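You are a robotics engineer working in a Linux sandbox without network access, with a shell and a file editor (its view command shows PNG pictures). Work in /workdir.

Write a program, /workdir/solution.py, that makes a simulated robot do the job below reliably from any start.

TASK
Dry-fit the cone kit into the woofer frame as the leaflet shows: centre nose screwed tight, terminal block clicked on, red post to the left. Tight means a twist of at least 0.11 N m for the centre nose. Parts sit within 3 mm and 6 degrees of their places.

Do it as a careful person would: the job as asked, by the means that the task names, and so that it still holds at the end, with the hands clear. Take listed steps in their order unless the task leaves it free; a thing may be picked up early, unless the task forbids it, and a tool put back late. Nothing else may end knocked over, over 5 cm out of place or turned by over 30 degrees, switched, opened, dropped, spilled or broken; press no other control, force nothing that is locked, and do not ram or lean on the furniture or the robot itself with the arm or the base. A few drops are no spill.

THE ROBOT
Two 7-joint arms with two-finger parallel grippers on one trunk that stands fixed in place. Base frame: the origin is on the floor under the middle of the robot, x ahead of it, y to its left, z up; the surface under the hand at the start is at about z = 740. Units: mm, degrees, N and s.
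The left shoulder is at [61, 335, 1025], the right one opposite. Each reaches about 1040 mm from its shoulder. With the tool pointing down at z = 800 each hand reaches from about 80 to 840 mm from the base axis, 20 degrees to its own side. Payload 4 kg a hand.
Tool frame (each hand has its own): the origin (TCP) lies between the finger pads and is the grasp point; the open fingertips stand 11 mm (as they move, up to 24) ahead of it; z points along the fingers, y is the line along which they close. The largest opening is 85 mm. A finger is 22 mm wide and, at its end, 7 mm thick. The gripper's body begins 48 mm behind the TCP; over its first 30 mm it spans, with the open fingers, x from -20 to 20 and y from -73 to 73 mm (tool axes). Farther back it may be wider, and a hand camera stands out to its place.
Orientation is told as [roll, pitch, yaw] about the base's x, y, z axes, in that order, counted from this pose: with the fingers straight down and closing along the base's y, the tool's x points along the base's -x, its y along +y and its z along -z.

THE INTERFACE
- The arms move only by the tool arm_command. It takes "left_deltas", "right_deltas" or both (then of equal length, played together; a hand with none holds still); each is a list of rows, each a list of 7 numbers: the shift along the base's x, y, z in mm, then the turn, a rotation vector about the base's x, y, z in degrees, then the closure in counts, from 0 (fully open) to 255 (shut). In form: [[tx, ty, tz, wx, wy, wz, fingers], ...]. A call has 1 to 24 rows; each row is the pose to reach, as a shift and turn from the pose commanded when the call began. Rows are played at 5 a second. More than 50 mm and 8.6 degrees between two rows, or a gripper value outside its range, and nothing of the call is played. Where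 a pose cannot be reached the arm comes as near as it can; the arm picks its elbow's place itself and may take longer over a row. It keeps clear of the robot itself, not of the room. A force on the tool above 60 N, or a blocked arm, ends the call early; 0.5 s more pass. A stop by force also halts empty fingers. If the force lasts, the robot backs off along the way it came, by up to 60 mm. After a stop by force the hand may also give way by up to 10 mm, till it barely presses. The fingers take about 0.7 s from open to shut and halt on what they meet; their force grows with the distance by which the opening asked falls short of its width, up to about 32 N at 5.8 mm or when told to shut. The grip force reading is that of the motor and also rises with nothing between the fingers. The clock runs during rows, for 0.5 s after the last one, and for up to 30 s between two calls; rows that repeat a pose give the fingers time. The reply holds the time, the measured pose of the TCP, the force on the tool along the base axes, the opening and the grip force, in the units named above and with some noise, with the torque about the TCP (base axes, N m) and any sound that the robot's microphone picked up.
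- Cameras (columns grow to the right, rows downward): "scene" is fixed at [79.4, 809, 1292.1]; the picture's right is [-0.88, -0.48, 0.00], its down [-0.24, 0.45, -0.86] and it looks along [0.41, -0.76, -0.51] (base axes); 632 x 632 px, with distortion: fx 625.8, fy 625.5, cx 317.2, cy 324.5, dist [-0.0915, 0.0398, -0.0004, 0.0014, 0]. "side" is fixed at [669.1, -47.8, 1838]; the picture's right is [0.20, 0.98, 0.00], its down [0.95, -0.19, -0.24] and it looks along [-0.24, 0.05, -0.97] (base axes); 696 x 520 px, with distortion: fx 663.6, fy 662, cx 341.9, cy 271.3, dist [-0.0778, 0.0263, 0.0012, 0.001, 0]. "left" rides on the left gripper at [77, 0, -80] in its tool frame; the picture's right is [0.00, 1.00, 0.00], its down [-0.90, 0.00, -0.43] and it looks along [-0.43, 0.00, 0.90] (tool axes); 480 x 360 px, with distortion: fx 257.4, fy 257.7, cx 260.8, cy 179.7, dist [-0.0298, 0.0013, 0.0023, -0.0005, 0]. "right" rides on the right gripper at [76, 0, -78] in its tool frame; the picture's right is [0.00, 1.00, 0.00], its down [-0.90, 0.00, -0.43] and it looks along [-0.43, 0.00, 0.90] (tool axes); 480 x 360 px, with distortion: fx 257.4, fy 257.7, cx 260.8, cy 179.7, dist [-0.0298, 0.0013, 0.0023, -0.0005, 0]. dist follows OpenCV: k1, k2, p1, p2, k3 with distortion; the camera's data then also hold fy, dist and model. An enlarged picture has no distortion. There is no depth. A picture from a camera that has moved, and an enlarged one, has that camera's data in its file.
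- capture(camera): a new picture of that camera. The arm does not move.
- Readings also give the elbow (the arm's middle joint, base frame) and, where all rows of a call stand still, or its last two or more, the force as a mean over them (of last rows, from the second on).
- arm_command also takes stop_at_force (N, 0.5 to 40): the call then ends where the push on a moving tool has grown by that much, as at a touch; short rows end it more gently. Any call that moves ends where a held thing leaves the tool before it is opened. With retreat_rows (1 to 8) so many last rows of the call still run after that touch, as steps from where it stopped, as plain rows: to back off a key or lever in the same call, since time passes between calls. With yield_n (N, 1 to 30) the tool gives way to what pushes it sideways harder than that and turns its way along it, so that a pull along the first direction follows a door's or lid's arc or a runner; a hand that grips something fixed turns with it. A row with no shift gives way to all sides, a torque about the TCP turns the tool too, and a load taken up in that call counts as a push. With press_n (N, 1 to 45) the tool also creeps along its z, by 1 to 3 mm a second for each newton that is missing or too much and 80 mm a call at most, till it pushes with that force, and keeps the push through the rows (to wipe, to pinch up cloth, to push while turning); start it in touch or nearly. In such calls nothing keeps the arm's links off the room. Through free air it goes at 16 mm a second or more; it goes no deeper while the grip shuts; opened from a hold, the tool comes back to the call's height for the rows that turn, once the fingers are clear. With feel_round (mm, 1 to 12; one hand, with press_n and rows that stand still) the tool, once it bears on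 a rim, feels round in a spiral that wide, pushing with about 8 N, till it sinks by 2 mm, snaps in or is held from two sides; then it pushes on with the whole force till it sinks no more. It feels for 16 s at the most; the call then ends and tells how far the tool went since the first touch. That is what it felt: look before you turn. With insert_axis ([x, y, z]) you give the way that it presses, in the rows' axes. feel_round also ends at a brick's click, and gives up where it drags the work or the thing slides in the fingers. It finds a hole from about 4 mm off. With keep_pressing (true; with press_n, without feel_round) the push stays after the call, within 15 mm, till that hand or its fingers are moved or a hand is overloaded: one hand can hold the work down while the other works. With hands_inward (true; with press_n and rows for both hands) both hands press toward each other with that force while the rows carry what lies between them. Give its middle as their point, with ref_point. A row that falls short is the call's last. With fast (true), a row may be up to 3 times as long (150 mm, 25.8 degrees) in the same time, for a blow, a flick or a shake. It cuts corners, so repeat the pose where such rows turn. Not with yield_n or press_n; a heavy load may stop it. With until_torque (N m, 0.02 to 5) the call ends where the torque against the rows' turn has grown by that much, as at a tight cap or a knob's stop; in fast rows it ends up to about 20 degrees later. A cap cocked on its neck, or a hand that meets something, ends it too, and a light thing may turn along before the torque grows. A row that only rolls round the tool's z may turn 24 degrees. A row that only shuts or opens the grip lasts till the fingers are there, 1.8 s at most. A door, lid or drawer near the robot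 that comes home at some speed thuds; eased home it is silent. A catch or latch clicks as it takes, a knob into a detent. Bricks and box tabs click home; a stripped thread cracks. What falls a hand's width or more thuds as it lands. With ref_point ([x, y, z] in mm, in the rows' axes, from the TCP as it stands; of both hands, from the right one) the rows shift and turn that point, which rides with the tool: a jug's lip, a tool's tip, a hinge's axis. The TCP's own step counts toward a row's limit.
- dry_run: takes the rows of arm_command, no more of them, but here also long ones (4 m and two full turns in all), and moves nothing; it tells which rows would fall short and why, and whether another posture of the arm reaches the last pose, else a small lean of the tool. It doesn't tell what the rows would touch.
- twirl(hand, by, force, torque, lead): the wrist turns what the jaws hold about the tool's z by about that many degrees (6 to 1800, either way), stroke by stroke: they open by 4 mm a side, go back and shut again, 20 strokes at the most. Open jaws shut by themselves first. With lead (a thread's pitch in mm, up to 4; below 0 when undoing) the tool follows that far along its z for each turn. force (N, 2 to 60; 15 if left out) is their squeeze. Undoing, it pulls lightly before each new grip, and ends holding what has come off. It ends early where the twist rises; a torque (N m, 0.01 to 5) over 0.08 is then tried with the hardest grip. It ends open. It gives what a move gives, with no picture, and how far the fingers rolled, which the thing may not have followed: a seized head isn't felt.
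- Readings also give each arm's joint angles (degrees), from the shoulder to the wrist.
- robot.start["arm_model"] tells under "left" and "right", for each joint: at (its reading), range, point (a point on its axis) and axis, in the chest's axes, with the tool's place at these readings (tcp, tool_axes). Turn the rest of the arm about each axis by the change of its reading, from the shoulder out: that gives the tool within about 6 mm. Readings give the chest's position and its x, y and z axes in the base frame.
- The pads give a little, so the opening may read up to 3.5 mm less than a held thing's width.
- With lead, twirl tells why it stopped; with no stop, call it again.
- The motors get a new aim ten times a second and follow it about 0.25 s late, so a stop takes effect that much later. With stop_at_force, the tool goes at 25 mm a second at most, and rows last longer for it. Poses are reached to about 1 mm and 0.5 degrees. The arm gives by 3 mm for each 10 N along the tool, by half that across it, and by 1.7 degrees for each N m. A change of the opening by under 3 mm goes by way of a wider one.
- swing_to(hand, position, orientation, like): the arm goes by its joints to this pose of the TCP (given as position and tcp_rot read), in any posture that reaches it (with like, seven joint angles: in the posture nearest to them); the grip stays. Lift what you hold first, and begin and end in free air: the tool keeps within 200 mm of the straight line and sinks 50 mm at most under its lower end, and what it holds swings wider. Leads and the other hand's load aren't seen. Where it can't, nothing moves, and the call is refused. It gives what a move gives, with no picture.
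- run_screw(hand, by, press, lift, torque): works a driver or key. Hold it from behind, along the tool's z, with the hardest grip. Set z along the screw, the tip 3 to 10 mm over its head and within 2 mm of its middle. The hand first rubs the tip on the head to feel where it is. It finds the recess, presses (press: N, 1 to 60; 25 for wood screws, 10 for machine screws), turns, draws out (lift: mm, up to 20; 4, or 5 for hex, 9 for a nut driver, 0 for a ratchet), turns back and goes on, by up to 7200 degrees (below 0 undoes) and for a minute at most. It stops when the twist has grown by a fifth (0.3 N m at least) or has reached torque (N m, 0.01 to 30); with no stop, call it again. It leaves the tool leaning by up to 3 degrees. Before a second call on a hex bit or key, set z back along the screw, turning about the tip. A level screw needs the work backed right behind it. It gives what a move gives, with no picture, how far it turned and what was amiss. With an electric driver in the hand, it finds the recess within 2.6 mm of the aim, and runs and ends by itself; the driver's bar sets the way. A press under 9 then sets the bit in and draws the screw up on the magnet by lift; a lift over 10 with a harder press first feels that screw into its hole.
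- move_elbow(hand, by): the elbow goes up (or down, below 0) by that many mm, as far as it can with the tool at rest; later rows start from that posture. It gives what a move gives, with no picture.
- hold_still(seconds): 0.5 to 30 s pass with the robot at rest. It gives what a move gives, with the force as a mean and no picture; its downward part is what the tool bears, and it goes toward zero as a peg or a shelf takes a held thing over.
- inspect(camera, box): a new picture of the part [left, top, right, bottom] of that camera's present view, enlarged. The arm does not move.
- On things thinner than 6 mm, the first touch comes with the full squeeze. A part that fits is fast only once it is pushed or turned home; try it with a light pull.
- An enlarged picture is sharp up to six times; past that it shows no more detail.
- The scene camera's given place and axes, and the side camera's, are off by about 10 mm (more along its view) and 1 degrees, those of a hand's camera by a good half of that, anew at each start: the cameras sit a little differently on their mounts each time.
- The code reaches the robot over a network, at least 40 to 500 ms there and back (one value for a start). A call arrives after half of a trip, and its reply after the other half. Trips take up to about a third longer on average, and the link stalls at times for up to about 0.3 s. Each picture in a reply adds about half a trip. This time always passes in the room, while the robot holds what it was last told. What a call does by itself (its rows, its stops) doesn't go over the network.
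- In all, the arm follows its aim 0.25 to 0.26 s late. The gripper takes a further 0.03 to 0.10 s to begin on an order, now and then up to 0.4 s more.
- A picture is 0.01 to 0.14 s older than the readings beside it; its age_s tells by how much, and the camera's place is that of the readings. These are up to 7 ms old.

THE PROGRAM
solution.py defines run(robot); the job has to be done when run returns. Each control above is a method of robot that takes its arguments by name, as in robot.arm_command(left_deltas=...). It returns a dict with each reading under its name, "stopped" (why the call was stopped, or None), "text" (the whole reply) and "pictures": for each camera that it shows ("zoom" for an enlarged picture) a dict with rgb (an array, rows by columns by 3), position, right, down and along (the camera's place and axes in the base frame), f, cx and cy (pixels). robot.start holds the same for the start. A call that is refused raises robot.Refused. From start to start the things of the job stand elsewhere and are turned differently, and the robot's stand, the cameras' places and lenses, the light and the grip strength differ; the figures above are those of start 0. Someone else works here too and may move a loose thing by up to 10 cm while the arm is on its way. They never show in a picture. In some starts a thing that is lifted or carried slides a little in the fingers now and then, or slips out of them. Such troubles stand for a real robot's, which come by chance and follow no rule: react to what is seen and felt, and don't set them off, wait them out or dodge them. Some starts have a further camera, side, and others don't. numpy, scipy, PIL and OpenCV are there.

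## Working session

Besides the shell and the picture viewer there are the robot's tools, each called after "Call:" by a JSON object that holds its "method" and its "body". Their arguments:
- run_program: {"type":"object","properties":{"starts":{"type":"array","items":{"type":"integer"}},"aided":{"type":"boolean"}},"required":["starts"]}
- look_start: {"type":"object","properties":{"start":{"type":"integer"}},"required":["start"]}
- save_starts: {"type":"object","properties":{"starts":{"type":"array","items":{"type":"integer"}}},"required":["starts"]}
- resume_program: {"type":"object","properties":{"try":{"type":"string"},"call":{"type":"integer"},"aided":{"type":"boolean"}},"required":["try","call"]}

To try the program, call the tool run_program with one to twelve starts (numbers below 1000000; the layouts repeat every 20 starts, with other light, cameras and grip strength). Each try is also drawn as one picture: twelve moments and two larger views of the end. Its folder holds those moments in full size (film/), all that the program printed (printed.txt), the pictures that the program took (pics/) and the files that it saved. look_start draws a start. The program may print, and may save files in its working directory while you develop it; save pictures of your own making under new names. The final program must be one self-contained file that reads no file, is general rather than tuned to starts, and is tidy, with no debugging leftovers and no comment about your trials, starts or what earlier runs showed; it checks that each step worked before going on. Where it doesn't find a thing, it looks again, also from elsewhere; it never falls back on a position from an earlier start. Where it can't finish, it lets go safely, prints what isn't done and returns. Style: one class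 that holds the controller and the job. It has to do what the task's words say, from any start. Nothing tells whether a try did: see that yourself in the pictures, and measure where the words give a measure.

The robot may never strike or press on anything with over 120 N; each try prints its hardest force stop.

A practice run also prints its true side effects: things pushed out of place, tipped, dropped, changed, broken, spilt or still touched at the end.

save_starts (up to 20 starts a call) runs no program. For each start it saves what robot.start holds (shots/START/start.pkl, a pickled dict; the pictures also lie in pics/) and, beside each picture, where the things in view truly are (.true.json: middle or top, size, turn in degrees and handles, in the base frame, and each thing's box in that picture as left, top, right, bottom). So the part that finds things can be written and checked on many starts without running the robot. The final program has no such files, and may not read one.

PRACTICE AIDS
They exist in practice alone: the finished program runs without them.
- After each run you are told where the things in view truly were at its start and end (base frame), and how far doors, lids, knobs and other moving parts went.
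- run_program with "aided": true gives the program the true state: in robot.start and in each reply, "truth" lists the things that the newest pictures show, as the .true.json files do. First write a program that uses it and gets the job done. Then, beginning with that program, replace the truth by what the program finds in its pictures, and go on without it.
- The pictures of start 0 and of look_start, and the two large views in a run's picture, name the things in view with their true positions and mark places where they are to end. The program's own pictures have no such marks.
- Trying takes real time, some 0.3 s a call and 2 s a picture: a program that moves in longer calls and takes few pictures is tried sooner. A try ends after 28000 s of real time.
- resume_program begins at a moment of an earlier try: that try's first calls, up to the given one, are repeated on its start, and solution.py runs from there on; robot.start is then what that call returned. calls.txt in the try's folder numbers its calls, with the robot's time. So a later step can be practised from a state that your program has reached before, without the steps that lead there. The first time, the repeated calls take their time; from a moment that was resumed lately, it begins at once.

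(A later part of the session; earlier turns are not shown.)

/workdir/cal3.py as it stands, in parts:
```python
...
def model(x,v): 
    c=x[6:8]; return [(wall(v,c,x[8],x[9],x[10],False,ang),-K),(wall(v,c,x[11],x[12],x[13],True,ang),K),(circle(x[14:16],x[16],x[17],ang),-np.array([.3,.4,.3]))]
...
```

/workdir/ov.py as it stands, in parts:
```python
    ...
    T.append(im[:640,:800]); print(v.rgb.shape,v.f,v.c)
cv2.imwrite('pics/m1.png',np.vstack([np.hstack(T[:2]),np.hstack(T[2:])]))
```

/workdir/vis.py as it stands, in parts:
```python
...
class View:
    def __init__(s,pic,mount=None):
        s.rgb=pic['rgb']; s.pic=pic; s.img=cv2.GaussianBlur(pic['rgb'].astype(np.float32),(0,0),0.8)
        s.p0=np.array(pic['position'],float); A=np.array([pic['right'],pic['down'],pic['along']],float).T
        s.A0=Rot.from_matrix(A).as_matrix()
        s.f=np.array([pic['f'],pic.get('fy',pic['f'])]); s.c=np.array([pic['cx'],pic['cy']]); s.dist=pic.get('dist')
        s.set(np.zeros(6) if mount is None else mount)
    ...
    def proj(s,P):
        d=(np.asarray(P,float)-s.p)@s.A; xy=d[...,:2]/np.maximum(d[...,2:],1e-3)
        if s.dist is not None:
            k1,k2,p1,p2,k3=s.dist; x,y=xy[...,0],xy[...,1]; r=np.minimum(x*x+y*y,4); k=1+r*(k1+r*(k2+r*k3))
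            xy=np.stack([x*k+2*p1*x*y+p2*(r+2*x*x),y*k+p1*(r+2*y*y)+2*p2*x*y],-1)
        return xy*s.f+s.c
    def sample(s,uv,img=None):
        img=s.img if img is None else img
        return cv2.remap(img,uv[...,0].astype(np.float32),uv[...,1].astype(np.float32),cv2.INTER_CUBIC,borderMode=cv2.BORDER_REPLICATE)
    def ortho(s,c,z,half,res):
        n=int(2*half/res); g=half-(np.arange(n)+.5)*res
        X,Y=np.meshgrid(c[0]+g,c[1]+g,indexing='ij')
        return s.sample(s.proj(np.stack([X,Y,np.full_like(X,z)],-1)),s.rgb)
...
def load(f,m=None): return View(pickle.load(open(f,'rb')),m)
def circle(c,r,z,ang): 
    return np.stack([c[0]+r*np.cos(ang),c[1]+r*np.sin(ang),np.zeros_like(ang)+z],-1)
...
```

```bash
cd /workdir; cat > prof.py <<'E'
from vis import *
from scipy.ndimage import maximum_filter
mL=np.load('cal0L.npy')[:6]; mR=np.load('cal0R.npy')[:6]
ang=np.radians(np.arange(0,360,4.))
def score(V,c,rs,zs):
    S=np.zeros((len(zs),len(rs)))
    for v in V:
        if not hasattr(v,'gx'):
            v.gx=cv2.Sobel(v.img,cv2.CV_32F,1,0)/8; v.gy=cv2.Sobel(v.img,cv2.CV_32F,0,1)/8
        H,W=v.img.shape[:2]
        for i,z in enumerate(zs):
            P=np.stack([c[0]+rs[:,None]*np.cos(ang),c[1]+rs[:,None]*np.sin(ang),np.full((len(rs),len(ang)),z)],-1)
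            u=v.proj(P); t=np.roll(u,-1,1)-np.roll(u,1,1); n=np.stack([t[...,1],-t[...,0]],-1); n/=np.linalg.norm(n,axis=-1,keepdims=True)
            g=np.linalg.norm(v.sample(u,v.gx)*n[...,:1]+v.sample(u,v.gy)*n[...,1:],axis=-1)
            ok=(u[...,0]>0)&(u[...,0]<W)&(u[...,1]>0)&(u[...,1]<H)
            S[i]+=(np.sqrt(g)*ok).sum(1)/np.maximum(ok.sum(1),20)
    return S/len(V)
def go(name,V,c,r0,r1,z0,z1,step=.2,N=10,refine=True):
    rs=np.arange(r0,r1,step); zs=np.arange(z0,z1,step*2); c=np.array(c,float)
    if refine:
        for d in (1,.4,.15):
            best=max(((score(V,c+[a,b],rs[::2],zs[::2]).max(),a,b) for a in(-d,0,d) for b in(-d,0,d)))
            c+=best[1:]
    S=score(V,c,rs,zs); pk=np.argwhere((S==maximum_filter(S,(9,5))))
    pk=sorted(pk,key=lambda p:-S[tuple(p)])[:N]
    print(name,c.round(2),[(round(float(rs[j]),1),round(float(zs[i]),1),round(float(S[i,j]),1)) for i,j in pk])
L=lambda n:load(f'runs/003_start0/{n}.pkl',mL); R=lambda n:load(f'runs/003_start0/{n}.pkl',mR)
if __name__=='__main__':
    FV=[L('frame_top'),L('frame_obl'),L('pole')]+[load(f'runs/004_start0/L{i}.pkl',mL) for i in range(7)]
    go('frame in',FV,[480.52,61.23],2,45,755,828,N=14,refine=False)
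    go('frame out',FV,[480.52,61.23],60,82,805,824,refine=False)
    go('cone',[L('cone_top'),L('cone_obl')],[388,260],10,75,738,774,N=14)
    go('spider',[L('spider_top'),L('spider_obl')],[418,443],10,38,738,756,N=16)
    go('treble',[R('treble_top'),R('treble_obl')],[547.7,-85.7],10,29,738,764)
    go('coil',[R('coil_obl'),load('runs/002_start0/lz0.pkl',mL)][:1]+[load('runs/004_start0/R2.pkl',mR),load('runs/004_start0/R5.pkl',mR)],[594.7,-3.7],9,16,738,802)
E
time python3 prof.py
```

```text
frame in [480.52  61.23] [(9.6, 811.0, 7.0), (29.8, 775.0, 6.4), (16.2, 765.8, 6.0), (40.6, 776.2, 6.0), (3.2, 813.4, 5.7), (2.0, 824.6, 5.5), (3.4, 821.0, 5.2), (11.2, 756.6, 4.8), (14.0, 787.4, 4.7), (28.4, 770.6, 4.5), (2.0, 802.2, 4.4), (12.8, 776.2, 4.3), (11.4, 782.6, 3.9), (14.4, 758.2, 3.8)]
frame out [480.52  61.23] [(77.2, 817.4, 6.6), (76.4, 814.6, 6.1), (63.4, 813.4, 6.1), (75.6, 820.6, 5.6), (79.4, 812.2, 5.0), (80.8, 807.0, 4.7), (78.6, 818.6, 4.4), (73.4, 813.8, 2.0), (74.8, 811.4, 2.0), (60.0, 805.8, 1.3)]
cone [388.25 260.4 ] [(72.2, 766.4, 7.1), (55.2, 766.8, 4.9), (14.2, 755.6, 4.7), (16.4, 755.2, 4.4), (14.4, 739.6, 4.0), (62.2, 766.4, 3.1), (15.8, 748.4, 3.0), (56.0, 769.2, 2.9), (57.0, 764.8, 2.9), (16.6, 741.2, 2.8), (60.8, 767.6, 2.7), (14.8, 762.8, 2.7), (59.4, 762.4, 2.6), (60.4, 761.2, 2.6)]
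spider [418.4 443. ] [(25.2, 742.8, 5.5), (35.0, 742.8, 5.5), (30.0, 742.8, 5.4), (16.4, 753.6, 5.1), (19.6, 745.6, 5.1), (14.4, 751.2, 4.9), (14.2, 753.6, 4.6), (20.2, 742.8, 4.6), (36.0, 741.6, 4.5), (27.0, 746.0, 4.4), (15.6, 749.6, 4.3), (25.2, 746.8, 4.3), (24.4, 748.8, 4.3), (31.6, 746.4, 4.3), (22.2, 746.0, 4.3), (29.2, 748.8, 4.1)]
treble [547.7  -85.55] [(26.0, 759.6, 5.8), (14.2, 749.2, 5.1), (24.4, 759.6, 3.2), (24.8, 756.8, 3.1), (14.0, 740.0, 3.0), (26.2, 750.8, 2.7), (15.4, 739.2, 2.7), (11.8, 744.4, 2.2), (11.8, 741.2, 2.1), (10.8, 754.0, 2.0)]
coil [594.1  -3.3] [(11.6, 797.2, 6.0), (14.0, 752.8, 2.9), (14.4, 742.4, 2.9), (13.4, 772.4, 2.3), (9.0, 739.6, 1.8), (13.4, 766.0, 1.8)]
real	0m37.666s
user	0m37.606s
sys	0m0.223s
```

```bash
cd /workdir; cat > o2.py <<'E'
from prof import *
def grid(v,c,z,half,res,st=5):
    im=v.ortho(c,z,half,res)[...,::-1].copy(); n=im.shape[0]
    for k in np.arange(-half//st*st,half+1,st):
        p=int(round((half-k)/res)); col=(0,255,0) if k==0 else (255,200,0)
        for q in range(0,n,8): cv2.circle(im,(p,q),0,col); cv2.circle(im,(q,p),0,col)
        cv2.putText(im,str(int(k)),(p+1,10),0,.35,(0,0,255)); cv2.putText(im,str(int(k)),(0,p-1),0,.35,(0,0,255))
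    return im
c=np.array([480.52,61.23])
T=[grid(L('tab'),c+[-92,0],814,25,.1),grid(load('runs/004_start0/L1.pkl',mL),c+[-92,0],814,25,.1),grid(L('frame_top'),c+[53,53],818,25,.1),
   grid(R('block_top'),[641.7,-324.7],756,25,.1),grid(R('arc_top'),[543,-230],750,55,.22,10),grid(L('frame_top'),c,813,85,.34,10)]
T=[cv2.resize(t,(500,500)) for t in T]
cv2.imwrite('pics/m1.png',np.vstack([np.hstack(T[:3]),np.hstack(T[3:])]))
E
python3 o2.py
```

```text
(no output)
```

View /workdir/pics/m1.png

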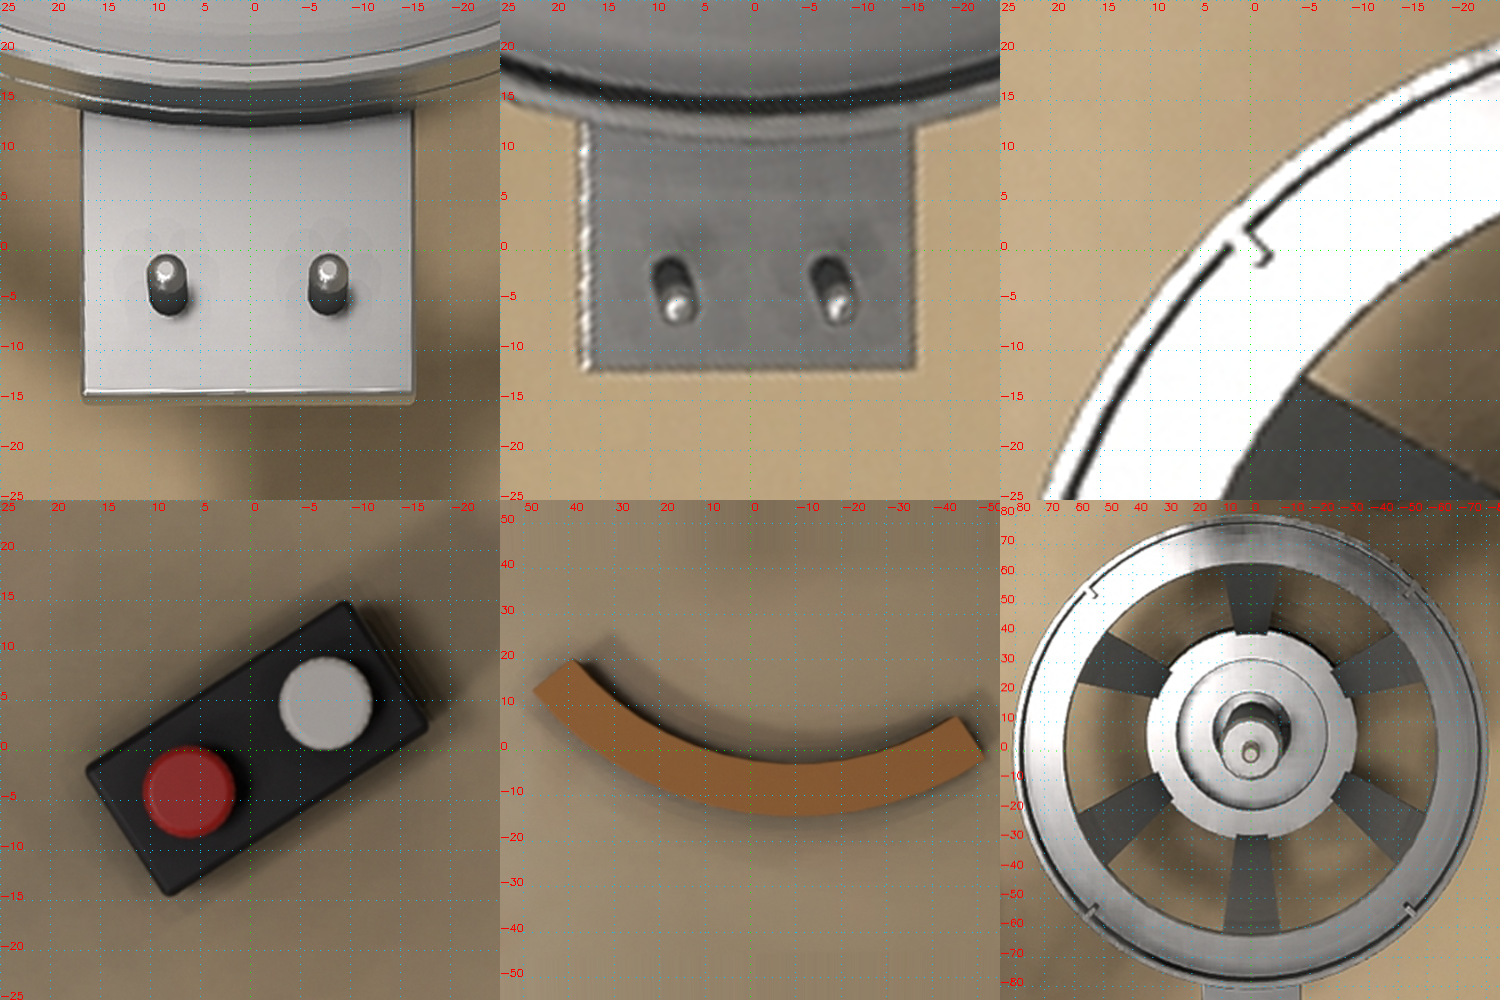

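```bash
mkdir -p /workdir/src; cd /workdir; cat > src/a_vision.py <<'E'
"""Dry-fits the cone kit into the woofer frame, in the order of the leaflet.

Lengths are mm, angles degrees. A pose is a 4 x 4 matrix; a part's origin is the middle of its foot.
"""
from types import SimpleNamespace

import cv2
import numpy as np
from scipy.ndimage import gaussian_filter1d
from scipy.spatial.transform import Rotation

TABLE_Z = 740.0
TABLE_RGB = np.array([200.0, 172.0, 128.0])
UP = np.array([0.0, 0.0, 1.0])
TOOL_DOWN = np.diag([-1.0, 1.0, -1.0])
CAMERA_IN_TOOL = np.array([77.0, 0.0, -80.0])

# Colour keys: weights of red, green and blue.
LIGHT = np.array([0.3, 0.4, 0.3])
WARM = np.array([1.0, 0.0, -1.0])       # zero for any grey
ORANGE = np.array([0.7, 0.0, -1.1])     # zero for the table, in light or shade
RED = np.array([0.9, -1.0, 0.0])


# ---------------------------------------------------------------- geometry

def pose_of(position, yaw=0.0, pitch=0.0, roll=0.0):
    pose = np.eye(4)
    pose[:3, :3] = Rotation.from_euler("xyz", [roll, pitch, yaw], degrees=True).as_matrix()
    pose[:3, 3] = position
    return pose


def tool_pose(position, yaw=0.0, pitch=0.0, roll=0.0):
    pose = pose_of(position, yaw, pitch, roll)
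    pose[:3, :3] = pose[:3, :3] @ TOOL_DOWN
    return pose


def apply(pose, points):
    return np.asarray(points, float) @ pose[:3, :3].T + pose[:3, 3]


def nudged(pose, change):
    """The pose shifted by change[:3] and turned by change[3:], both in its own axes."""
    step = np.eye(4)
    step[:3, :3] = cv2.Rodrigues(np.radians(change[3:]))[0]
    step[:3, 3] = change[:3]
    return pose @ step


def yaw_of(pose):
    return np.degrees(np.arctan2(pose[1, 0], pose[0, 0]))


def tilt_of(pose):
    return np.degrees(np.arccos(np.clip(pose[2, 2], -1, 1)))


def wrapped(angle):
    return (angle + 180.0) % 360.0 - 180.0


def heading(angle):
    angle = np.radians(angle)
    return np.stack([np.cos(angle), np.sin(angle), np.zeros_like(angle)], -1)


def norm(vectors):
    return np.linalg.norm(vectors, axis=-1)


# ---------------------------------------------------------------- cameras

def make_view(picture, mount, balance):
    """A picture with its camera. mount corrects the camera's given pose, balance its colour cast."""
    given = np.eye(4)
    axes = np.array([picture["right"], picture["down"], picture["along"]], float).T
    given[:3, :3] = Rotation.from_matrix(axes).as_matrix()
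    given[:3, 3] = picture["position"]
    image = cv2.GaussianBlur(picture["rgb"].astype(np.float32) * np.float32(balance), (0, 0), 0.7)
    return SimpleNamespace(
        image=image, given=given, pose=nudged(given, mount), dist=picture.get("dist"),
        focal=np.array([picture["f"], picture.get("fy", picture["f"])]),
        centre=np.array([picture["cx"], picture["cy"]]))


def project(view, points):
    local = (np.asarray(points, float) - view.pose[:3, 3]) @ view.pose[:3, :3]
    flat = local[..., :2] / np.maximum(local[..., 2:], 1e-3)
    if view.dist is not None:
        k1, k2, p1, p2, k3 = view.dist
        x, y = np.clip(flat[..., 0], -2, 2), np.clip(flat[..., 1], -2, 2)
        r = x * x + y * y
        scale = 1 + r * (k1 + r * (k2 + r * k3))
        flat = np.stack([x * scale + 2 * p1 * x * y + p2 * (r + 2 * x * x),
                         y * scale + p1 * (r + 2 * y * y) + 2 * p2 * x * y], -1)
    return flat * view.focal + view.centre


def in_picture(view, pixels, margin=2):
    height, width = view.image.shape[:2]
    return ((pixels >= margin) & (pixels <= np.array([width, height]) - 1 - margin)).all(-1)


def sample(image, pixels):
    pixels = pixels.astype(np.float32)
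    return cv2.remap(image, pixels[..., 0], pixels[..., 1], cv2.INTER_LINEAR,
                     borderMode=cv2.BORDER_REPLICATE)


def pixels_per_mm(view, point):
    return view.focal[0] / ((point - view.pose[:3, 3]) @ view.pose[:3, 2])


def plan_view(view, middle, half, step):
    """The picture resampled on the level plane through middle: colours, points and what is in view."""
    ticks = np.arange(-half, half + step / 2, step)
    points = np.stack(np.meshgrid(ticks, ticks, [0.0], indexing="ij"), -1)[:, :, 0] + middle
    pixels = project(view, points)
    blur = 0.4 * step * pixels_per_mm(view, middle)
    image = cv2.GaussianBlur(view.image, (0, 0), blur) if blur > 0.7 else view.image
    return sample(image, pixels), points, in_picture(view, pixels)


# ---------------------------------------------------------------- edge models and their fit

def edge(points, along, outward, key, side=0):
    """Rows of an edge model. The colour key rises across the edge toward outward.

    side 1 (-1) keeps a point only where outward faces toward (away from) the camera.
    """
    columns = [np.broadcast_to(column, points.shape) for column in (points, along, outward, key)]
    return np.column_stack(columns + [np.full(len(points), side)])


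def ring(radius, z, key, side=0, span=(0, 360), middle=(0, 0), count=72):
    angles = span[0] + (np.arange(count) + 0.5) / count * (span[1] - span[0])
    return edge(heading(angles) * radius + [*middle, z], heading(angles + 90), heading(angles), key, side)


def line(start, end, key, side=0, count=10):
    """A level edge; outward is to the right of the way from start to end."""
    start, end = np.array(start, float), np.array(end, float)
    along = (end - start) / norm(end - start)
    points = start + np.linspace(0.1, 0.9, count)[:, None] * (end - start)
    return edge(points, along, np.cross(along, UP), key, side)


def revolved(profile):
    return np.vstack([heading(np.arange(0, 360, 5.0)) * radius + z * UP for radius, z in profile])


def outline(view, pose, body, key, count=72):
    """The edge model of a convex body's silhouette."""
    pixels = project(view, apply(pose, body))
    loop = cv2.convexHull(pixels.astype(np.float32), returnPoints=False)[:, 0]
    loop = np.append(loop, loop[0])
    run = np.append(0, np.cumsum(norm(np.diff(pixels[loop], axis=0))))
    marks = (np.arange(count)[:, None] + [0.0, 0.5, 1.0]) / count * run[-1]
    before, points, after = np.stack([np.interp(marks, run, body[loop, k]) for k in range(3)], -1).swapaxes(0, 1)
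    along = (after - before) / norm(after - before)[:, None]
    outward = np.cross(along, points - apply(np.linalg.inv(pose), view.pose[:3, 3]))
    outward *= (np.sign((outward * (points - body.mean(0))).sum(1)) / norm(outward))[:, None]
    return edge(points, along, outward, key)


def match_edges(view, model, pose, reach, hidden=None):
    """Pairs the model's points with the picture's edges up to reach mm away."""
    rows = model.edges
    if model.body is not None:
        rows = np.vstack([rows, outline(view, pose, model.body, model.key)])
    eye = apply(np.linalg.inv(pose), view.pose[:3, 3])
    rows = rows[rows[:, 12] * ((eye - rows[:, :3]) * rows[:, 6:9]).sum(1) >= 0]
    world = apply(pose, rows[:, :3])
    keep = in_picture(view, project(view, world), 4)
    if hidden is not None:
        keep &= ~hidden(view, world)
    rows = rows[keep]
    if len(rows) < 8:
        return None
    pixels = project(view, world[keep])
    along = project(view, apply(pose, rows[:, :3] + 0.1 * rows[:, 3:6])) - pixels
    outward = project(view, apply(pose, rows[:, :3] + 0.1 * rows[:, 6:9])) - pixels
    normals = along[:, ::-1] * [1, -1]
    normals *= (np.sign((normals * outward).sum(1)) / (norm(normals) + 1e-9))[:, None]
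    scale = pixels_per_mm(view, pose[:3, 3])
    span = max(reach * scale, 1.5)
    steps = np.arange(-np.ceil(span) - 4, np.ceil(span) + 4.1, 0.5)
    colours = sample(view.image, pixels[:, None] + steps[None, :, None] * normals[:, None])
    slope = 2 * gaussian_filter1d((colours * rows[:, None, 9:12]).sum(2), 1.6, axis=1, order=1)
    peak = (slope >= np.roll(slope, 1, 1)) & (slope >= np.roll(slope, -1, 1)) & (abs(steps) <= span)
    merit = np.where(peak, slope * np.exp(-0.5 * (steps / span) ** 2), 0)
    index = np.arange(len(rows))
    best = np.clip(merit.argmax(1), 1, len(steps) - 2)
    low, top, high = (slope[index, best + k] for k in (-1, 0, 1))
    offset = steps[best] + 0.5 * np.clip(0.5 * (low - high) / (low - 2 * top + high - 1e-9), -0.5, 0.5)
    return SimpleNamespace(view=view, points=rows[:, :3], normals=normals, scale=scale,
                           found=merit[index, best] > 1.0, pixels=pixels + offset[:, None] * normals)


def misfit(match, pose):
    """How far, in pixels, each model point lies from its edge."""
    gaps = ((project(match.view, apply(pose, match.points)) - match.pixels) * match.normals).sum(1)
    return gaps[match.found]


def robust_solve(residuals, values, spread, softness, rounds=4):
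    """Gauss-Newton with Cauchy weights. spread is each value's prior about zero; 0 holds it."""
    values = values.copy()
    free = np.flatnonzero(spread)
    for _ in range(rounds):
        gaps = residuals(values)
        slopes = np.stack([(residuals(values + 0.01 * np.eye(len(values))[k]) - gaps) / 0.01 for k in free], 1)
        weighted = slopes.T / (1 + (gaps / softness) ** 2) / softness ** 2
        prior = 1 / spread[free] ** 2
        values[free] -= np.linalg.solve(weighted @ slopes + np.diag(prior), weighted @ gaps + prior * values[free])
    return values


def fit_model(view, model, start, spread, reaches=(4, 2, 1, 0.6), hidden=None):
    """Moves a model onto the picture's edges. Gives its pose and the share of points that agree."""
    change, spread = np.zeros(6), np.array(spread, float)
    for reach in reaches:
        match = match_edges(view, model, nudged(start, change), reach, hidden)
        if match is None or match.found.sum() < 8:
            return start, 0.0
        change = robust_solve(lambda c: misfit(match, nudged(start, c)), change, spread,
                              max(0.5, 0.25 * reach * match.scale))
    pose = nudged(start, change)
    return pose, (abs(misfit(match, pose)) < max(0.8, 0.35 * match.scale)).sum() / len(match.points)


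def shape(edges=(), body=None, key=None):
    return SimpleNamespace(edges=np.vstack([np.zeros((0, 13)), *edges]), body=body, key=key)


# ---------------------------------------------------------------- the frame and the kit

RIM_RADIUS, RIM_Z = 79.0, 78.0
PIN_RADIUS, TAB_Z, PIN_Z = 95.5, 71.5, 78.0
ARC_INNER, ARC_OUTER, ARC_HALF_ANGLE = 64.2, 75.5, 42.5
ARC_MIDDLE = (ARC_INNER + ARC_OUTER) / 2


def frame_shape(empty):
    """The frame, with its tab toward -x."""
    corners = [(-80, 16.8, TAB_Z), (-105, 16.8, TAB_Z), (-105, -16.8, TAB_Z), (-80, -16.8, TAB_Z)]
    edges = [ring(RIM_RADIUS, RIM_Z, WARM, span=(-165, 165), count=110)]
    for start, end in zip(corners, corners[1:]):
        edges += [line(start, end, WARM, -1, 12), line(start - 2 * UP, end - 2 * UP, WARM, 1, 12)]
    for angle in range(0, 360, 60) if empty else ():
        window = (angle + 11, angle + 49)
        edges += [ring(63.15, 71, -WARM, -1, window, count=14), ring(63.15, 73.3, -WARM, 1, window, count=14)]
    return shape(edges)


def arc_shape():
    """A gasket, bulging toward +x; the origin is under the middle of its strip."""
    edges, span, middle = [], (-ARC_HALF_ANGLE + 1, ARC_HALF_ANGLE - 1), (-ARC_MIDDLE, 0)
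    for z, side in ((10, -1), (0, 1)):
        edges += [ring(ARC_OUTER, z, -ORANGE, side, span, middle, 30),
                  ring(ARC_INNER, z, ORANGE, -side, span, middle, 30)]
        for angle, first, second in ((ARC_HALF_ANGLE, ARC_OUTER, ARC_INNER), (-ARC_HALF_ANGLE, ARC_INNER, ARC_OUTER)):
            ends = [heading(angle) * radius + [-ARC_MIDDLE, 0, z] for radius in (first, second)]
            edges.append(line(*ends, -ORANGE, side, 10))
    return shape(edges)


def block_shape():
    """The terminal block, with its red post toward +y."""
    corners = [(8, -16, 16), (8, 16, 16), (-8, 16, 16), (-8, -16, 16), (8, -16, 16)]
    edges = [line(start, end, LIGHT, -1) for start, end in zip(corners, corners[1:])]
    return shape(edges + [ring(4.5, 20.7, -RED, -1, middle=(0, 8), count=36),
                          ring(4.5, 16.0, -RED, 1, middle=(0, 8), count=36),
                          ring(4.5, 20.7, -LIGHT, -1, middle=(0, -8), count=36),
                          ring(4.5, 16.0, -LIGHT, 1, middle=(0, -8), count=36)])


EMPTY_FRAME, FRAME = frame_shape(True), frame_shape(False)
NOSE_PROFILE = [(11.5, 0), (11.5, 22), (10.6, 28), (8.6, 33), (5.5, 38), (1.5, 41)]
SHAPES = {
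    "voice coil": shape([ring(11.6, 58, LIGHT)], revolved([(13.5, 0), (13.5, 12), (12.8, 58)]), -ORANGE),
    "spider ring": shape([ring(14.2, 12, LIGHT), ring(16.3, 12, -LIGHT)], revolved([(36, 0), (36, 2.5)]), -ORANGE),
    "woofer cone": shape([], revolved([(72, 25), (72, 26.5)]), LIGHT),
    "treble cone": shape([ring(26.1, 20, -LIGHT), ring(14.2, 9.3, LIGHT)]),
    "centre nose": shape([], revolved(NOSE_PROFILE), WARM),
    "gasket arc": arc_shape(),
    "terminal block": block_shape(),
}


def find_rim(view, middle, half, step, scales=(1.0,)):
    """The empty frame's rim: a grey band with table on both sides. Gives its middle and a score."""
    colours, points, seen = plan_view(view, middle, half, step)
    warmth = np.log((colours[..., 0] + 8) / (colours[..., 2] + 8))
    table = np.where(seen, np.clip(1.6 - abs(warmth - 0.43) / 0.16, 0, 1), 0.5).astype(np.float32)
    ticks = np.arange(-int(100 / step), int(100 / step) + 1) * step
    radius = np.hypot(*np.meshgrid(ticks, ticks))
    best = (None, -1.0)
    for scale in scales:
        inside, band, outside = (
            cv2.filter2D(table, -1, (mask / mask.sum()).astype(np.float32))
            for mask in ((radius > low * scale) & (radius < high * scale) for low, high in ((55, 62), (64, 78), (80, 87))))
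        score = np.minimum(1.3 * inside, outside) - band
        at = np.unravel_index(score.argmax(), score.shape)
        if score[at] > best[1]:
            eye = view.pose[:3, 3]
            best = (eye + (points[at] - eye) / scale, score[at])
    return best


def calibrate(views, sightings):
    """The camera's mount and the frame's pose that explain all views of the empty frame."""
    start = pose_of([*np.mean([pose[:2, 3] for pose in sightings], 0), TABLE_Z], yaw_of(sightings[0]))
    spread = np.array([6, 6, 12, 0.7, 0.7, 0.7, 30, 30, 3, 0, 0, 10])
    values = np.zeros(12)
    matches = [match_edges(view, EMPTY_FRAME, pose, 1.5) for view, pose in zip(views, sightings)]

    def residuals(trial):
        for view in views:
            view.pose = nudged(view.given, trial[:6])
        return np.concatenate([misfit(match, nudged(start, trial[6:])) for match in matches])

    for softness in (30, 3):
        values = robust_solve(residuals, values, spread, softness)
    for reach in (2, 1, 1):
        residuals(values)
        matches = [match_edges(view, EMPTY_FRAME, nudged(start, values[6:]), reach) for view in views]
        values = robust_solve(residuals, values, spread, 0.5)
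    return values[:6], nudged(start, values[6:]), np.median(abs(residuals(values)))
E
cat > t_cal.py <<'E'
exec(open('src/a_vision.py').read())
import pickle,time
for h in 'LR':
  for sel in (range(7),(0,2,3,5),(1,3,5,6)):
    t=time.time()
    V=[make_view(pickle.load(open(f'runs/004_start0/{h}{i}.pkl','rb')),np.zeros(6),np.ones(3)) for i in sel]
    S=[]
    for v in V:
        p,sc=find_rim(v,np.array([470,50,816.]),130,1.5,np.arange(.86,1.15,.04))
        pose,q=fit_model(v,EMPTY_FRAME,pose_of(p-76*UP),[5,5,10,1,1,5])
        S.append(pose); print(round(sc,2),round(q,2),end='; ')
    m,f,r=calibrate(V,S); print('\n',m.round(2),f[:3,3].round(2),round(yaw_of(f),2),r,time.time()-t)
E
python3 t_cal.py
```

```text
0.77 0.98; 0.83 1.0; 0.77 1.0; 0.76 1.0; 0.82 1.0; 0.66 1.0; 0.81 1.0; 
 [-0.91  6.07 -3.05 -0.03  0.25 -1.47] [480.45  61.24 740.22] 0.67 0.18900735521583406 1.7862987518310547
0.77 0.98; 0.77 1.0; 0.76 1.0; 0.66 1.0; 
 [-0.24  5.19 -2.64 -0.17 -0.07 -0.91] [480.4   61.26 739.65] 0.13 0.17992832102716821 0.9694793224334717
0.83 1.0; 0.76 1.0; 0.66 1.0; 0.81 1.0; 
 [-0.85  6.15 -3.06  0.01  0.11 -0.96] [480.43  61.13 740.19] 0.08 0.22104904909649684 0.971970796585083
0.5 1.0; 0.45 1.0; 0.53 1.0; 0.51 1.0; 0.49 1.0; 0.53 0.99; 0.51 1.0; 
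 [  2.12   0.13 -16.63  -0.36   0.89  -0.64] [479.47  59.33 739.63] 0.87 0.2239013069584207 1.7164735794067383
0.5 1.0; 0.53 1.0; 0.51 1.0; 0.53 0.99; 
 [  1.75   0.62 -16.87  -0.28   1.05  -0.85] [479.63  59.3  739.94] 1.12 0.17834875940491185 0.9980871677398682
0.45 1.0; 0.51 1.0; 0.53 0.99; 0.51 1.0; 
 [  1.74   0.35 -16.77  -0.35   0.98  -0.56] [479.58  59.32 739.9 ] 0.88 0.23313505379365296 1.0040128231048584
```

```bash
cd /workdir; cat > src/b_proto.py <<'E'

import json
OTHER = {"left": "right", "right": "left"}
SIDE = {"left": 1, "right": -1}
def tip_reach(width):
    return np.interp(width, [0, 9, 18, 35, 52, 70, 85], [24.0, 24.4, 24.2, 23.2, 20.6, 16.2, 11.0])
KIT = {
    "voice coil": SimpleNamespace(width=25.6, height=58, tips=42, spare=16, entry=71, seat=10),
    "spider ring": SimpleNamespace(width=32.6, height=12, tips=4.5, spare=14, entry=71, seat=35),
    "woofer cone": SimpleNamespace(width=32.6, height=30, tips=10, spare=7, entry=71, seat=48.5),
    "treble cone": SimpleNamespace(width=52, height=20, tips=8, spare=16, entry=71, seat=64),
    "centre nose": SimpleNamespace(width=23, height=41, tips=14.5, spare=16, entry=84, seat=71),
    "gasket arc": SimpleNamespace(width=11.3, height=10, tips=4.5, spare=14, entry=78, seat=75),
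    "terminal block": SimpleNamespace(width=32, height=21, tips=4, spare=14, entry=78, seat=71.5),
}
class Trouble(Exception):
    pass
class Job:
    def __init__(self, robot):
        self.robot, self.state = robot, robot.start
        self.aim, self.closure = {}, {"left": 0.0, "right": 0.0}
        for hand in SIDE:
            self.aim[hand] = np.zeros(6)
            self.take_aim(hand)
        self.mount = {hand: np.zeros(6) for hand in SIDE}
        self.balance = {hand: np.ones(3) for hand in SIDE}
        self.frame = {}
        self.npic = 0
    def say(self, h, tag=''):
        L = self.state
        known=('stopped','t','text','pictures','truth','chest position','chest axes')
        ex={k:v for k,v in L.items() if k not in known and not k.startswith('left') and not k.startswith('right') and not k.startswith('stopped')}
        print(tag,'t',L['t'],L[h+'_position'],L[h+'_tcp_rot'],'F',L.get(h+'_mean force',L[h+'_contact_force']),'M',L[h+'_moment'],'w',L[h+'_width'],L[h+'_grip_force'],'el',L[h+'_elbow'][1],'q7',L[h+'_joint angles'][6],(L['stopped'] or '')[:90],ex or '')
    def position(self, hand):
        return np.array(self.state[hand + "_position"], float)
    def tool(self, hand):
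        roll, pitch, yaw = self.state[hand + "_tcp_rot"]
        return tool_pose(self.position(hand), yaw, pitch, roll)
    def take_aim(self, hand):
        roll, pitch, yaw = self.state[hand + "_tcp_rot"]
        near = self.aim[hand][3]
        self.aim[hand] = np.array([*self.position(hand), near + wrapped(yaw - near), pitch, roll])
    def move(self, hand, position=None, yaw=None, pitch=0.0, roll=0.0, step=35.0, rest=1, **options):
        goal = np.array([*(self.aim[hand][:3] if position is None else position),
                         self.aim[hand][3] if yaw is None else yaw, pitch, roll])
        start = self.aim[hand].copy()
        count = int(np.ceil(max(norm(goal[:3] - start[:3]) / step, abs(goal[3:] - start[3:]).sum() / 8, 0.1)))
        shares = np.arange(1, count + 1) / count
        if count > 2 and not options:
            shares = np.r_[0.5 / count, (np.arange(1, count - 1) + 0.5) / count, 1 - 0.6 / count, 1 - 0.15 / count, 1]
            shares = np.r_[0.4 / count, np.linspace(1.2 / count, 1 - 0.7 / count, count), 1 - 0.2 / count, 1]
        path = [start + share * (goal - start) for share in shares] + [goal] * rest
        for first in range(0, len(path), 21):
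            if not self.play(hand, path[first:first + 21], **options):
                return False
        return True
    def play(self, hand, path, **options):
        start = pose_of(self.aim[hand][:3], *self.aim[hand][3:])
        rows = []
        for point in path:
            turn = Rotation.from_matrix(pose_of(point[:3], *point[3:])[:3, :3] @ start[:3, :3].T)
            rows.append([float(v) for v in (*(point[:3] - start[:3, 3]), *turn.as_rotvec(degrees=True), self.closure[hand])])
        self.state = self.robot.arm_command(**{hand + "_deltas": rows}, **options)
        self.aim[hand] = path[-1].copy()
        if self.state["stopped"] or "press_n" in options or "commanded pose" in self.state["text"]:
            if not self.state["stopped"]: print('NOTE', [l for l in self.state['text'].split('\n') if not l.startswith(('left_','right_','chest'))])
            self.take_aim(hand)
        return not self.state["stopped"]
    def settle(self, hand, position, yaw=None, tolerance=0.35, tries=4):
        self.move(hand, position, yaw, step=15)
        for _ in range(tries):
            error = position - self.position(hand)
            if norm(error[:2]) < tolerance and abs(error[2]) < 0.8:
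                break
            self.move(hand, self.aim[hand][:3] + 0.8 * error, rest=0)
        print('  settled', (position - self.position(hand)).round(2), _)
    def fingers(self, hand, opening):
        self.closure[hand] = float(np.clip(np.interp(opening, [0, 9, 18.3, 35, 52.3, 85], [255, 230, 200, 150, 100, 0]), 0, 255))
        self.play(hand, [self.aim[hand]])
    def photo(self, hand, middle=None, radius=None):
        if middle is None:
            picture = self.robot.capture(camera=hand)["pictures"][hand]
        else:
            lens = self.robot.start["pictures"][hand]
            eye = nudged(self.tool(hand) @ self.camera_seat[hand], self.mount[hand])
            whole = SimpleNamespace(pose=eye, dist=lens["dist"], focal=np.array([lens["f"]] * 2), centre=np.array([lens["cx"], lens["cy"]]))
            size = np.array(lens["rgb"].shape[1::-1], float)
            pixels = project(whole, middle + radius * heading(np.arange(0, 360, 15.0)))
            low, high = pixels.min(0), pixels.max(0)
            half = size * np.clip(((high - low) / size).max(), 1 / 5, 1) / 2
            spot = np.clip((low + high) / 2, half, size - half)
            picture = self.robot.inspect(camera=hand, box=[int(round(v)) for v in (*(spot - half), *(spot + half))])["pictures"]["zoom"]
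        return make_view(picture, self.mount[hand], self.balance[hand])
    def camera_over(self, hand, point, yaw, distance, ahead=0.0, aside=0.0, pitch=0.0):
        axes = tool_pose([0, 0, 0], yaw, pitch)[:3, :3]
        sight = np.array([-np.tan(np.radians(ahead)), np.tan(np.radians(aside)), 1.0])
        return self.move(hand, point - axes @ (distance * sight / norm(sight) + CAMERA_IN_TOOL), yaw, pitch, rest=2)
    def calibrate_hand(self, hand, middle):
        views, sightings = [], []
        for yaw, distance, ahead, aside, pitch in ((70, 260, 14, -20, 0), (60, 210, 14, 20, 22), (150, 260, 14, 20, 0), (210, 210, 14, -18, -10), (125, 165, 18, 0, 0)):
            self.camera_over(hand, middle, SIDE[hand] * yaw, distance, ahead, aside, pitch)
            self.say(hand, 'cal')
            view = self.photo(hand, middle, 115)
            spot, score = find_rim(view, middle, 130, 1.5, np.arange(0.86, 1.15, 0.04))
            pose, quality = fit_model(view, EMPTY_FRAME, pose_of(spot - 76 * UP), [5, 5, 10, 1, 1, 5])
            print(round(score, 2), round(quality, 2), pose[:3, 3].round(1))
            views.append(view); sightings.append(pose)
        self.mount[hand], self.frame[hand], error = calibrate(views, sightings)
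        print('MOUNT', hand, self.mount[hand].round(3).tolist(), 'FRAME', self.frame[hand][:3, 3].round(2).tolist(), round(yaw_of(self.frame[hand]), 2), round(error, 3))
    def park(self, hand):
        self.move(hand, [*self.aim[hand][:2], max(self.aim[hand][2], 950)])
        self.move(hand, [400, SIDE[hand] * 340, 1000], SIDE[hand] * 90)
    def finger_mask(self, hand):
        inverse, width = np.linalg.inv(self.tool(hand)), self.state[hand + "_width"]
        def hidden(view, points):
            shares = np.linspace(0, 0.5, 26)[:, None, None]
            x, y, z = np.moveaxis(apply(inverse, points + shares * (view.pose[:3, 3] - points)), -1, 0)
            return ((abs(x) < 12.5) & (abs(y) > width / 2 - 1) & (abs(y) < width / 2 + 10 + 0.6 * (tip_reach(width) - z)) & (z < tip_reach(width) + 1.5)).any(0)
        return hidden
    def inhand(self, hand, name, held, tag):
        part = KIT[name]
        pose = self.tool(hand) @ held
        view = self.photo(hand, apply(pose, part.height * 0.6 * UP), {"woofer cone": 85, "gasket arc": 62, "spider ring": 45}.get(name, 35))
        for spread in ([3, 3, 0, 0, 0, 3 * (name in ("gasket arc", "terminal block"))], [3, 3, 3, 3, 3, 3 * (name in ("gasket arc", "terminal block"))]):
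            new, q = fit_model(view, SHAPES[name], pose, spread, hidden=self.finger_mask(hand))
            d = np.linalg.inv(pose) @ new
            print('  inhand', tag, 'q', round(q, 2), 'tool dxyz', (self.tool(hand)[:3, :3].T @ (new[:3, 3] - pose[:3, 3])).round(2), 'rot', (self.tool(hand)[:3, :3].T @ pose[:3, :3] @ Rotation.from_matrix(d[:3, :3]).as_rotvec(degrees=True)).round(1))
    def pick(self, hand, name, pose, yaw):
        part = KIT[name]
        table = self.frame[hand][2, 3]
        self.move(hand, [*self.aim[hand][:2], max(self.aim[hand][2], 900)])
        self.closure[hand] = 0.0
        self.camera_over(hand, pose[:3, 3], yaw, 235)
        view = self.photo(hand, pose[:3, 3] + part.height / 2 * UP, {"woofer cone": 95, "gasket arc": 65, "spider ring": 50}.get(name, 40))
        pose = pose.copy(); pose[2, 3] = table
        turns = name in ("gasket arc", "terminal block")
        new, q = fit_model(view, SHAPES[name], pose, [10, 10, 0, 0, 0, 10 * turns], (6, 3, 1.5, 0.6))
        print(name, 'seen', new[:3, 3].round(2), round(yaw_of(new), 1), 'from', pose[:3, 3].round(1), round(yaw_of(pose), 1), 'q', round(q, 2))
        if turns: yaw += wrapped(yaw_of(new) - yaw_of(pose))
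        pose = new
        grasp = pose[:3, 3] + (part.tips + tip_reach(part.width)) * UP
        self.move(hand, [*grasp[:2], self.aim[hand][2]], yaw, rest=0)
        self.fingers(hand, part.width + part.spare)
        self.settle(hand, grasp + (part.height - part.tips + 8) * UP, tolerance=0.8)
        self.move(hand, self.aim[hand][:3] + grasp - self.position(hand), step=5, stop_at_force=4); self.say(hand, ' down')
        self.settle(hand, grasp, tries=2)
        self.fingers(hand, part.width - 7); self.say(hand, ' shut')
        held = np.linalg.inv(self.tool(hand)) @ pose
        print('  held', held[:3, 3].round(2)); held[1, 3] = 0
        self.inhand(hand, name, held, 'table')
        self.move(hand, self.aim[hand][:3] + [0, 0, 100 + (name in ("gasket arc", "terminal block")) * 25], step=25); self.say(hand, ' lifted')
        self.inhand(hand, name, held, 'lifted')
        return held
    def hover(self, hand, name, held, yaw, target, height):
        part = KIT[name]
        offset = tool_pose([0, 0, 0], yaw)[:3, :3] @ held[:3, 3]
        self.move(hand, [*(target - offset)[:2], self.aim[hand][2]], yaw); self.say(hand, ' over')
        self.inhand(hand, name, held, 'over')
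        self.settle(hand, target - offset + height * UP)
        return target - offset
    def truth(self, name):
        return [t for t in self.things if t['name'] == name]
    def start(self):
        self.things = self.robot.start.get('truth')
        self.camera_seat = {}
        for hand in SIDE:
            picture = self.robot.start['pictures'][hand]
            self.camera_seat[hand] = np.linalg.inv(self.tool(hand)) @ make_view(picture, np.zeros(6), np.ones(3)).given
            self.balance[hand] = TABLE_RGB / np.median(picture['rgb'][:200].reshape(-1, 3), 0)
            print('BALANCE', hand, self.balance[hand].round(3).tolist())
        middle = np.array(self.truth('woofer frame')[0]['centre']) + [13.5, 0, 34]
        for hand in ('right', 'left'):
            self.park(OTHER[hand])
            self.calibrate_hand(hand, middle)
    def ring_part(self, hand, name, yaw):
        part = KIT[name]
        t = self.truth(name)[0]
        held = self.pick(hand, name, pose_of([*t['centre'][:2], TABLE_Z]), yaw)
        base = self.hover(hand, name, held, SIDE[hand] * 90, self.frame[hand][:3, 3], part.entry + 3)
        self.move(hand, self.aim[hand][:3] - (part.entry + 3 - part.seat + 5) * UP, step=4, stop_at_force=3); self.say(hand, ' inserted')
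        print('  foot at', (self.position(hand) - base).round(2))
        self.state = self.robot.hold_still(seconds=0.5); self.say(hand, ' still')
        self.inhand(hand, name, held, 'seated')
        self.fingers(hand, part.width + 6)
        self.move(hand, [*self.aim[hand][:2], 890], step=20)
        self.check(hand)
    def check(self, hand):
        self.closure[hand] = 0.0
        self.camera_over(hand, self.frame[hand][:3, 3] + 78 * UP, self.aim[hand][3], 200, 12)
        self.photo(hand, self.frame[hand][:3, 3] + 78 * UP, 100)
        r = self.robot.hold_still(seconds=0.5)
        print('TRUTH', [(t['name'], t['centre'], t['yaw'], t['tilt'], t['foot_top_z']) for t in r.get('truth', []) if np.hypot(*(np.array(t['centre'][:2]) - self.frame[hand][:2, 3])) < 100])
E
cat src/a_vision.py src/b_proto.py > solution.py; cat >> solution.py <<'E'
def run(robot):
    j = Job(robot); j.start()
    for name in ("voice coil", "spider ring", "woofer cone"):
        j.ring_part('left', name, 90 if name != "voice coil" else 45)
    j.park('left')
    j.ring_part('right', 'treble cone', -30)
E
```

```text
(no output)
```

Call:
{"method": "run_program", "body": {"starts": [0], "aided": true}}

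```text
start 0: the program ran to its end; ended at 187 s after 135 calls; force stops 0; side effects: none; picture: runs/005_start0/film.png
truly, at the start (base frame, mm): voice coil middle [595.0, -3.0, 769.0], turned 69.0 degrees; spider ring middle [417.0, 442.0, 746.0], turned -2.0 degrees; woofer cone middle [387.0, 259.0, 755.0], turned -1.0 degrees; treble cone middle [548.0, -85.0, 750.0], turned 114.0 degrees; gasket arc middle [414.0, -143.0, 745.0], turned -142.0 degrees; gasket arc middle [470.0, -402.0, 745.0], turned 118.0 degrees; gasket arc middle [543.0, -230.0, 745.0], turned 81.0 degrees; gasket arc middle [359.0, -275.0, 745.0], turned 64.0 degrees; centre nose middle [660.0, -270.0, 760.0], turned 178.0 degrees; terminal block middle [642.0, -324.0, 750.0], turned -57.0 degrees; woofer frame middle [466.0, 60.0, 782.0], turned -90.0 degrees; leaflet middle [799.0, 97.0, 873.0], turned -95.0 degrees
truly, at the end (base frame, mm): voice coil middle [480.0, 60.0, 781.0], turned 118.0 degrees; spider ring middle [480.0, 61.0, 782.0], turned 4.0 degrees; woofer cone middle [480.0, 60.0, 803.0], turned -2.0 degrees; treble cone middle [544.0, -130.0, 758.0], turned 87.0 degrees; gasket arc middle [414.0, -143.0, 745.0], turned -142.0 degrees; gasket arc middle [470.0, -402.0, 745.0], turned 118.0 degrees; gasket arc middle [543.0, -230.0, 745.0], turned 81.0 degrees; gasket arc middle [359.0, -275.0, 745.0], turned 64.0 degrees; centre nose middle [660.0, -270.0, 760.0], turned 178.0 degrees; terminal block middle [642.0, -324.0, 750.0], turned -57.0 degrees; woofer frame middle [466.0, 60.0, 782.0], turned -90.0 degrees; leaflet middle [799.0, 97.0, 873.0], turned -95.0 degrees; bezel ring middle [360.0, 620.0, 755.0], turned -90.0 degrees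; round grille middle [460.0, 620.0, 744.0], turned -90.0 degrees; torn driver middle [560.0, 620.0, 754.0], turned -90.0 degrees
 el 231.0 q7 46.6 stopped in row 3 (left hand): the force on the tool changed by as much as was asked; the c 
  foot at [ 0.54 -0.84 70.1 ]
 still t 143.6 [481.1, 59.8, 842.6] [0.2, -0.1, 90.0] F [0.04, -0.39, 0.1] M [0.02, -0.01, -0.03] w 32.9 31.0 el 231.0 q7 46.6  
  inhand seated q 0.79 tool dxyz [-0.39 -0.05  0.  ] rot [ 0.  0. -0.]
  inhand seated q 0.89 tool dxyz [-0.61 -0.09 -0.22] rot [ 0.1 -0.7  0. ]
TRUTH [('voice coil', [480.0, 60.0, 781.0], 118.0, 0, [752.0, 810.0]), ('spider ring', [480.0, 61.0, 782.0], 4.0, 0, [776.0, 788.0]), ('woofer cone', [480.0, 60.0, 803.0], -2.0, 0, [788.0, 818.0]), ('woofer frame', [466.0, 60.0, 782.0], -90.0, 0, [740.0, 824.0])]
treble cone seen [548.08 -85.96 738.51] 0.0 from [548.  -85.  738.5] 0.0 q 1.0
  settled [ 0.18 -0.16 -0.09] 1
 down t 166.3 [550.0, -84.7, 765.6] [-0.1, 0.3, -30.2] F [0.4, -0.4, -0.9] M [0.04, -0.01, -0.03] w 67.8 0.1 el -287.1 q7 97.8  
  settled [-0.32 -0.76  0.71] 1
 shut t 169.8 [548.4, -85.3, 767.5] [-0.1, 0.3, -30.3] F [-0.06, -0.12, -0.24] M [-0.03, 0.01, 0.0] w 45.0 0.1 el -285.9 q7 97.8  
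  held [-0.21 -0.68 28.99]
  inhand table q 0.06 tool dxyz [-1.27 -0.23 -0.01] rot [ 0.  0. -0.]
  inhand table q 0.06 tool dxyz [-1.38  0.3  -0.11] rot [-1.  -0.5 -0. ]
 lifted t 172.1 [547.5, -84.5, 868.9] [0.1, 0.2, -30.1] F [0.1, 0.7, -0.1] M [0.0, 0.01, 0.0] w 45.0 0.0 el -299.7 q7 101.5  
  inhand lifted q 0.07 tool dxyz [-0.99 -0.57 -0.  ] rot [0. 0. 0.]
  inhand lifted q 0.0 tool dxyz [0. 0. 0.] rot [0. 0. 0.]
 over t 175.2 [479.5, 59.8, 866.3] [-0.1, 0.2, -90.3] F [-0.3, 0.2, 0.7] M [0.01, 0.03, -0.03] w 45.0 0.0 el -174.5 q7 34.9  
  inhand over q 0.07 tool dxyz [ 0.17 -0.82  0.  ] rot [ 0. -0. -0.]
  inhand over q 0.09 tool dxyz [ 0.11 -0.77  1.7 ] rot [-1.8  2.7 -0. ]
  settled [-0.1  -0.15 -0.5 ] 3
 inserted t 180.5 [479.2, 59.6, 827.2] [-0.1, 0.2, -90.3] F [-0.9, -0.1, -0.3] M [0.0, -0.02, 0.0] w 45.0 0.0 el -166.4 q7 34.1  
  foot at [-0.1   0.35 59.7 ]
 still t 181.5 [479.2, 59.7, 827.4] [-0.1, 0.2, -90.3] F [0.01, -0.03, 0.01] M [-0.02, -0.02, -0.02] w 45.0 0.0 el -166.4 q7 34.1  
  inhand seated q 0.24 tool dxyz [0.43 0.27 0.  ] rot [ 0. -0. -0.]
  inhand seated q 0.27 tool dxyz [-1.8   0.16  2.14] rot [-2.5  2.4 -0. ]
TRUTH [('voice coil', [480.0, 60.0, 781.0], 118.0, 0, [752.0, 810.0]), ('spider ring', [480.0, 61.0, 782.0], 4.0, 0, [776.0, 788.0]), ('woofer cone', [480.0, 60.0, 803.0], -2.0, 0, [788.0, 818.0]), ('woofer frame', [466.0, 60.0, 782.0], -90.0, 0, [740.0, 824.0])]
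```

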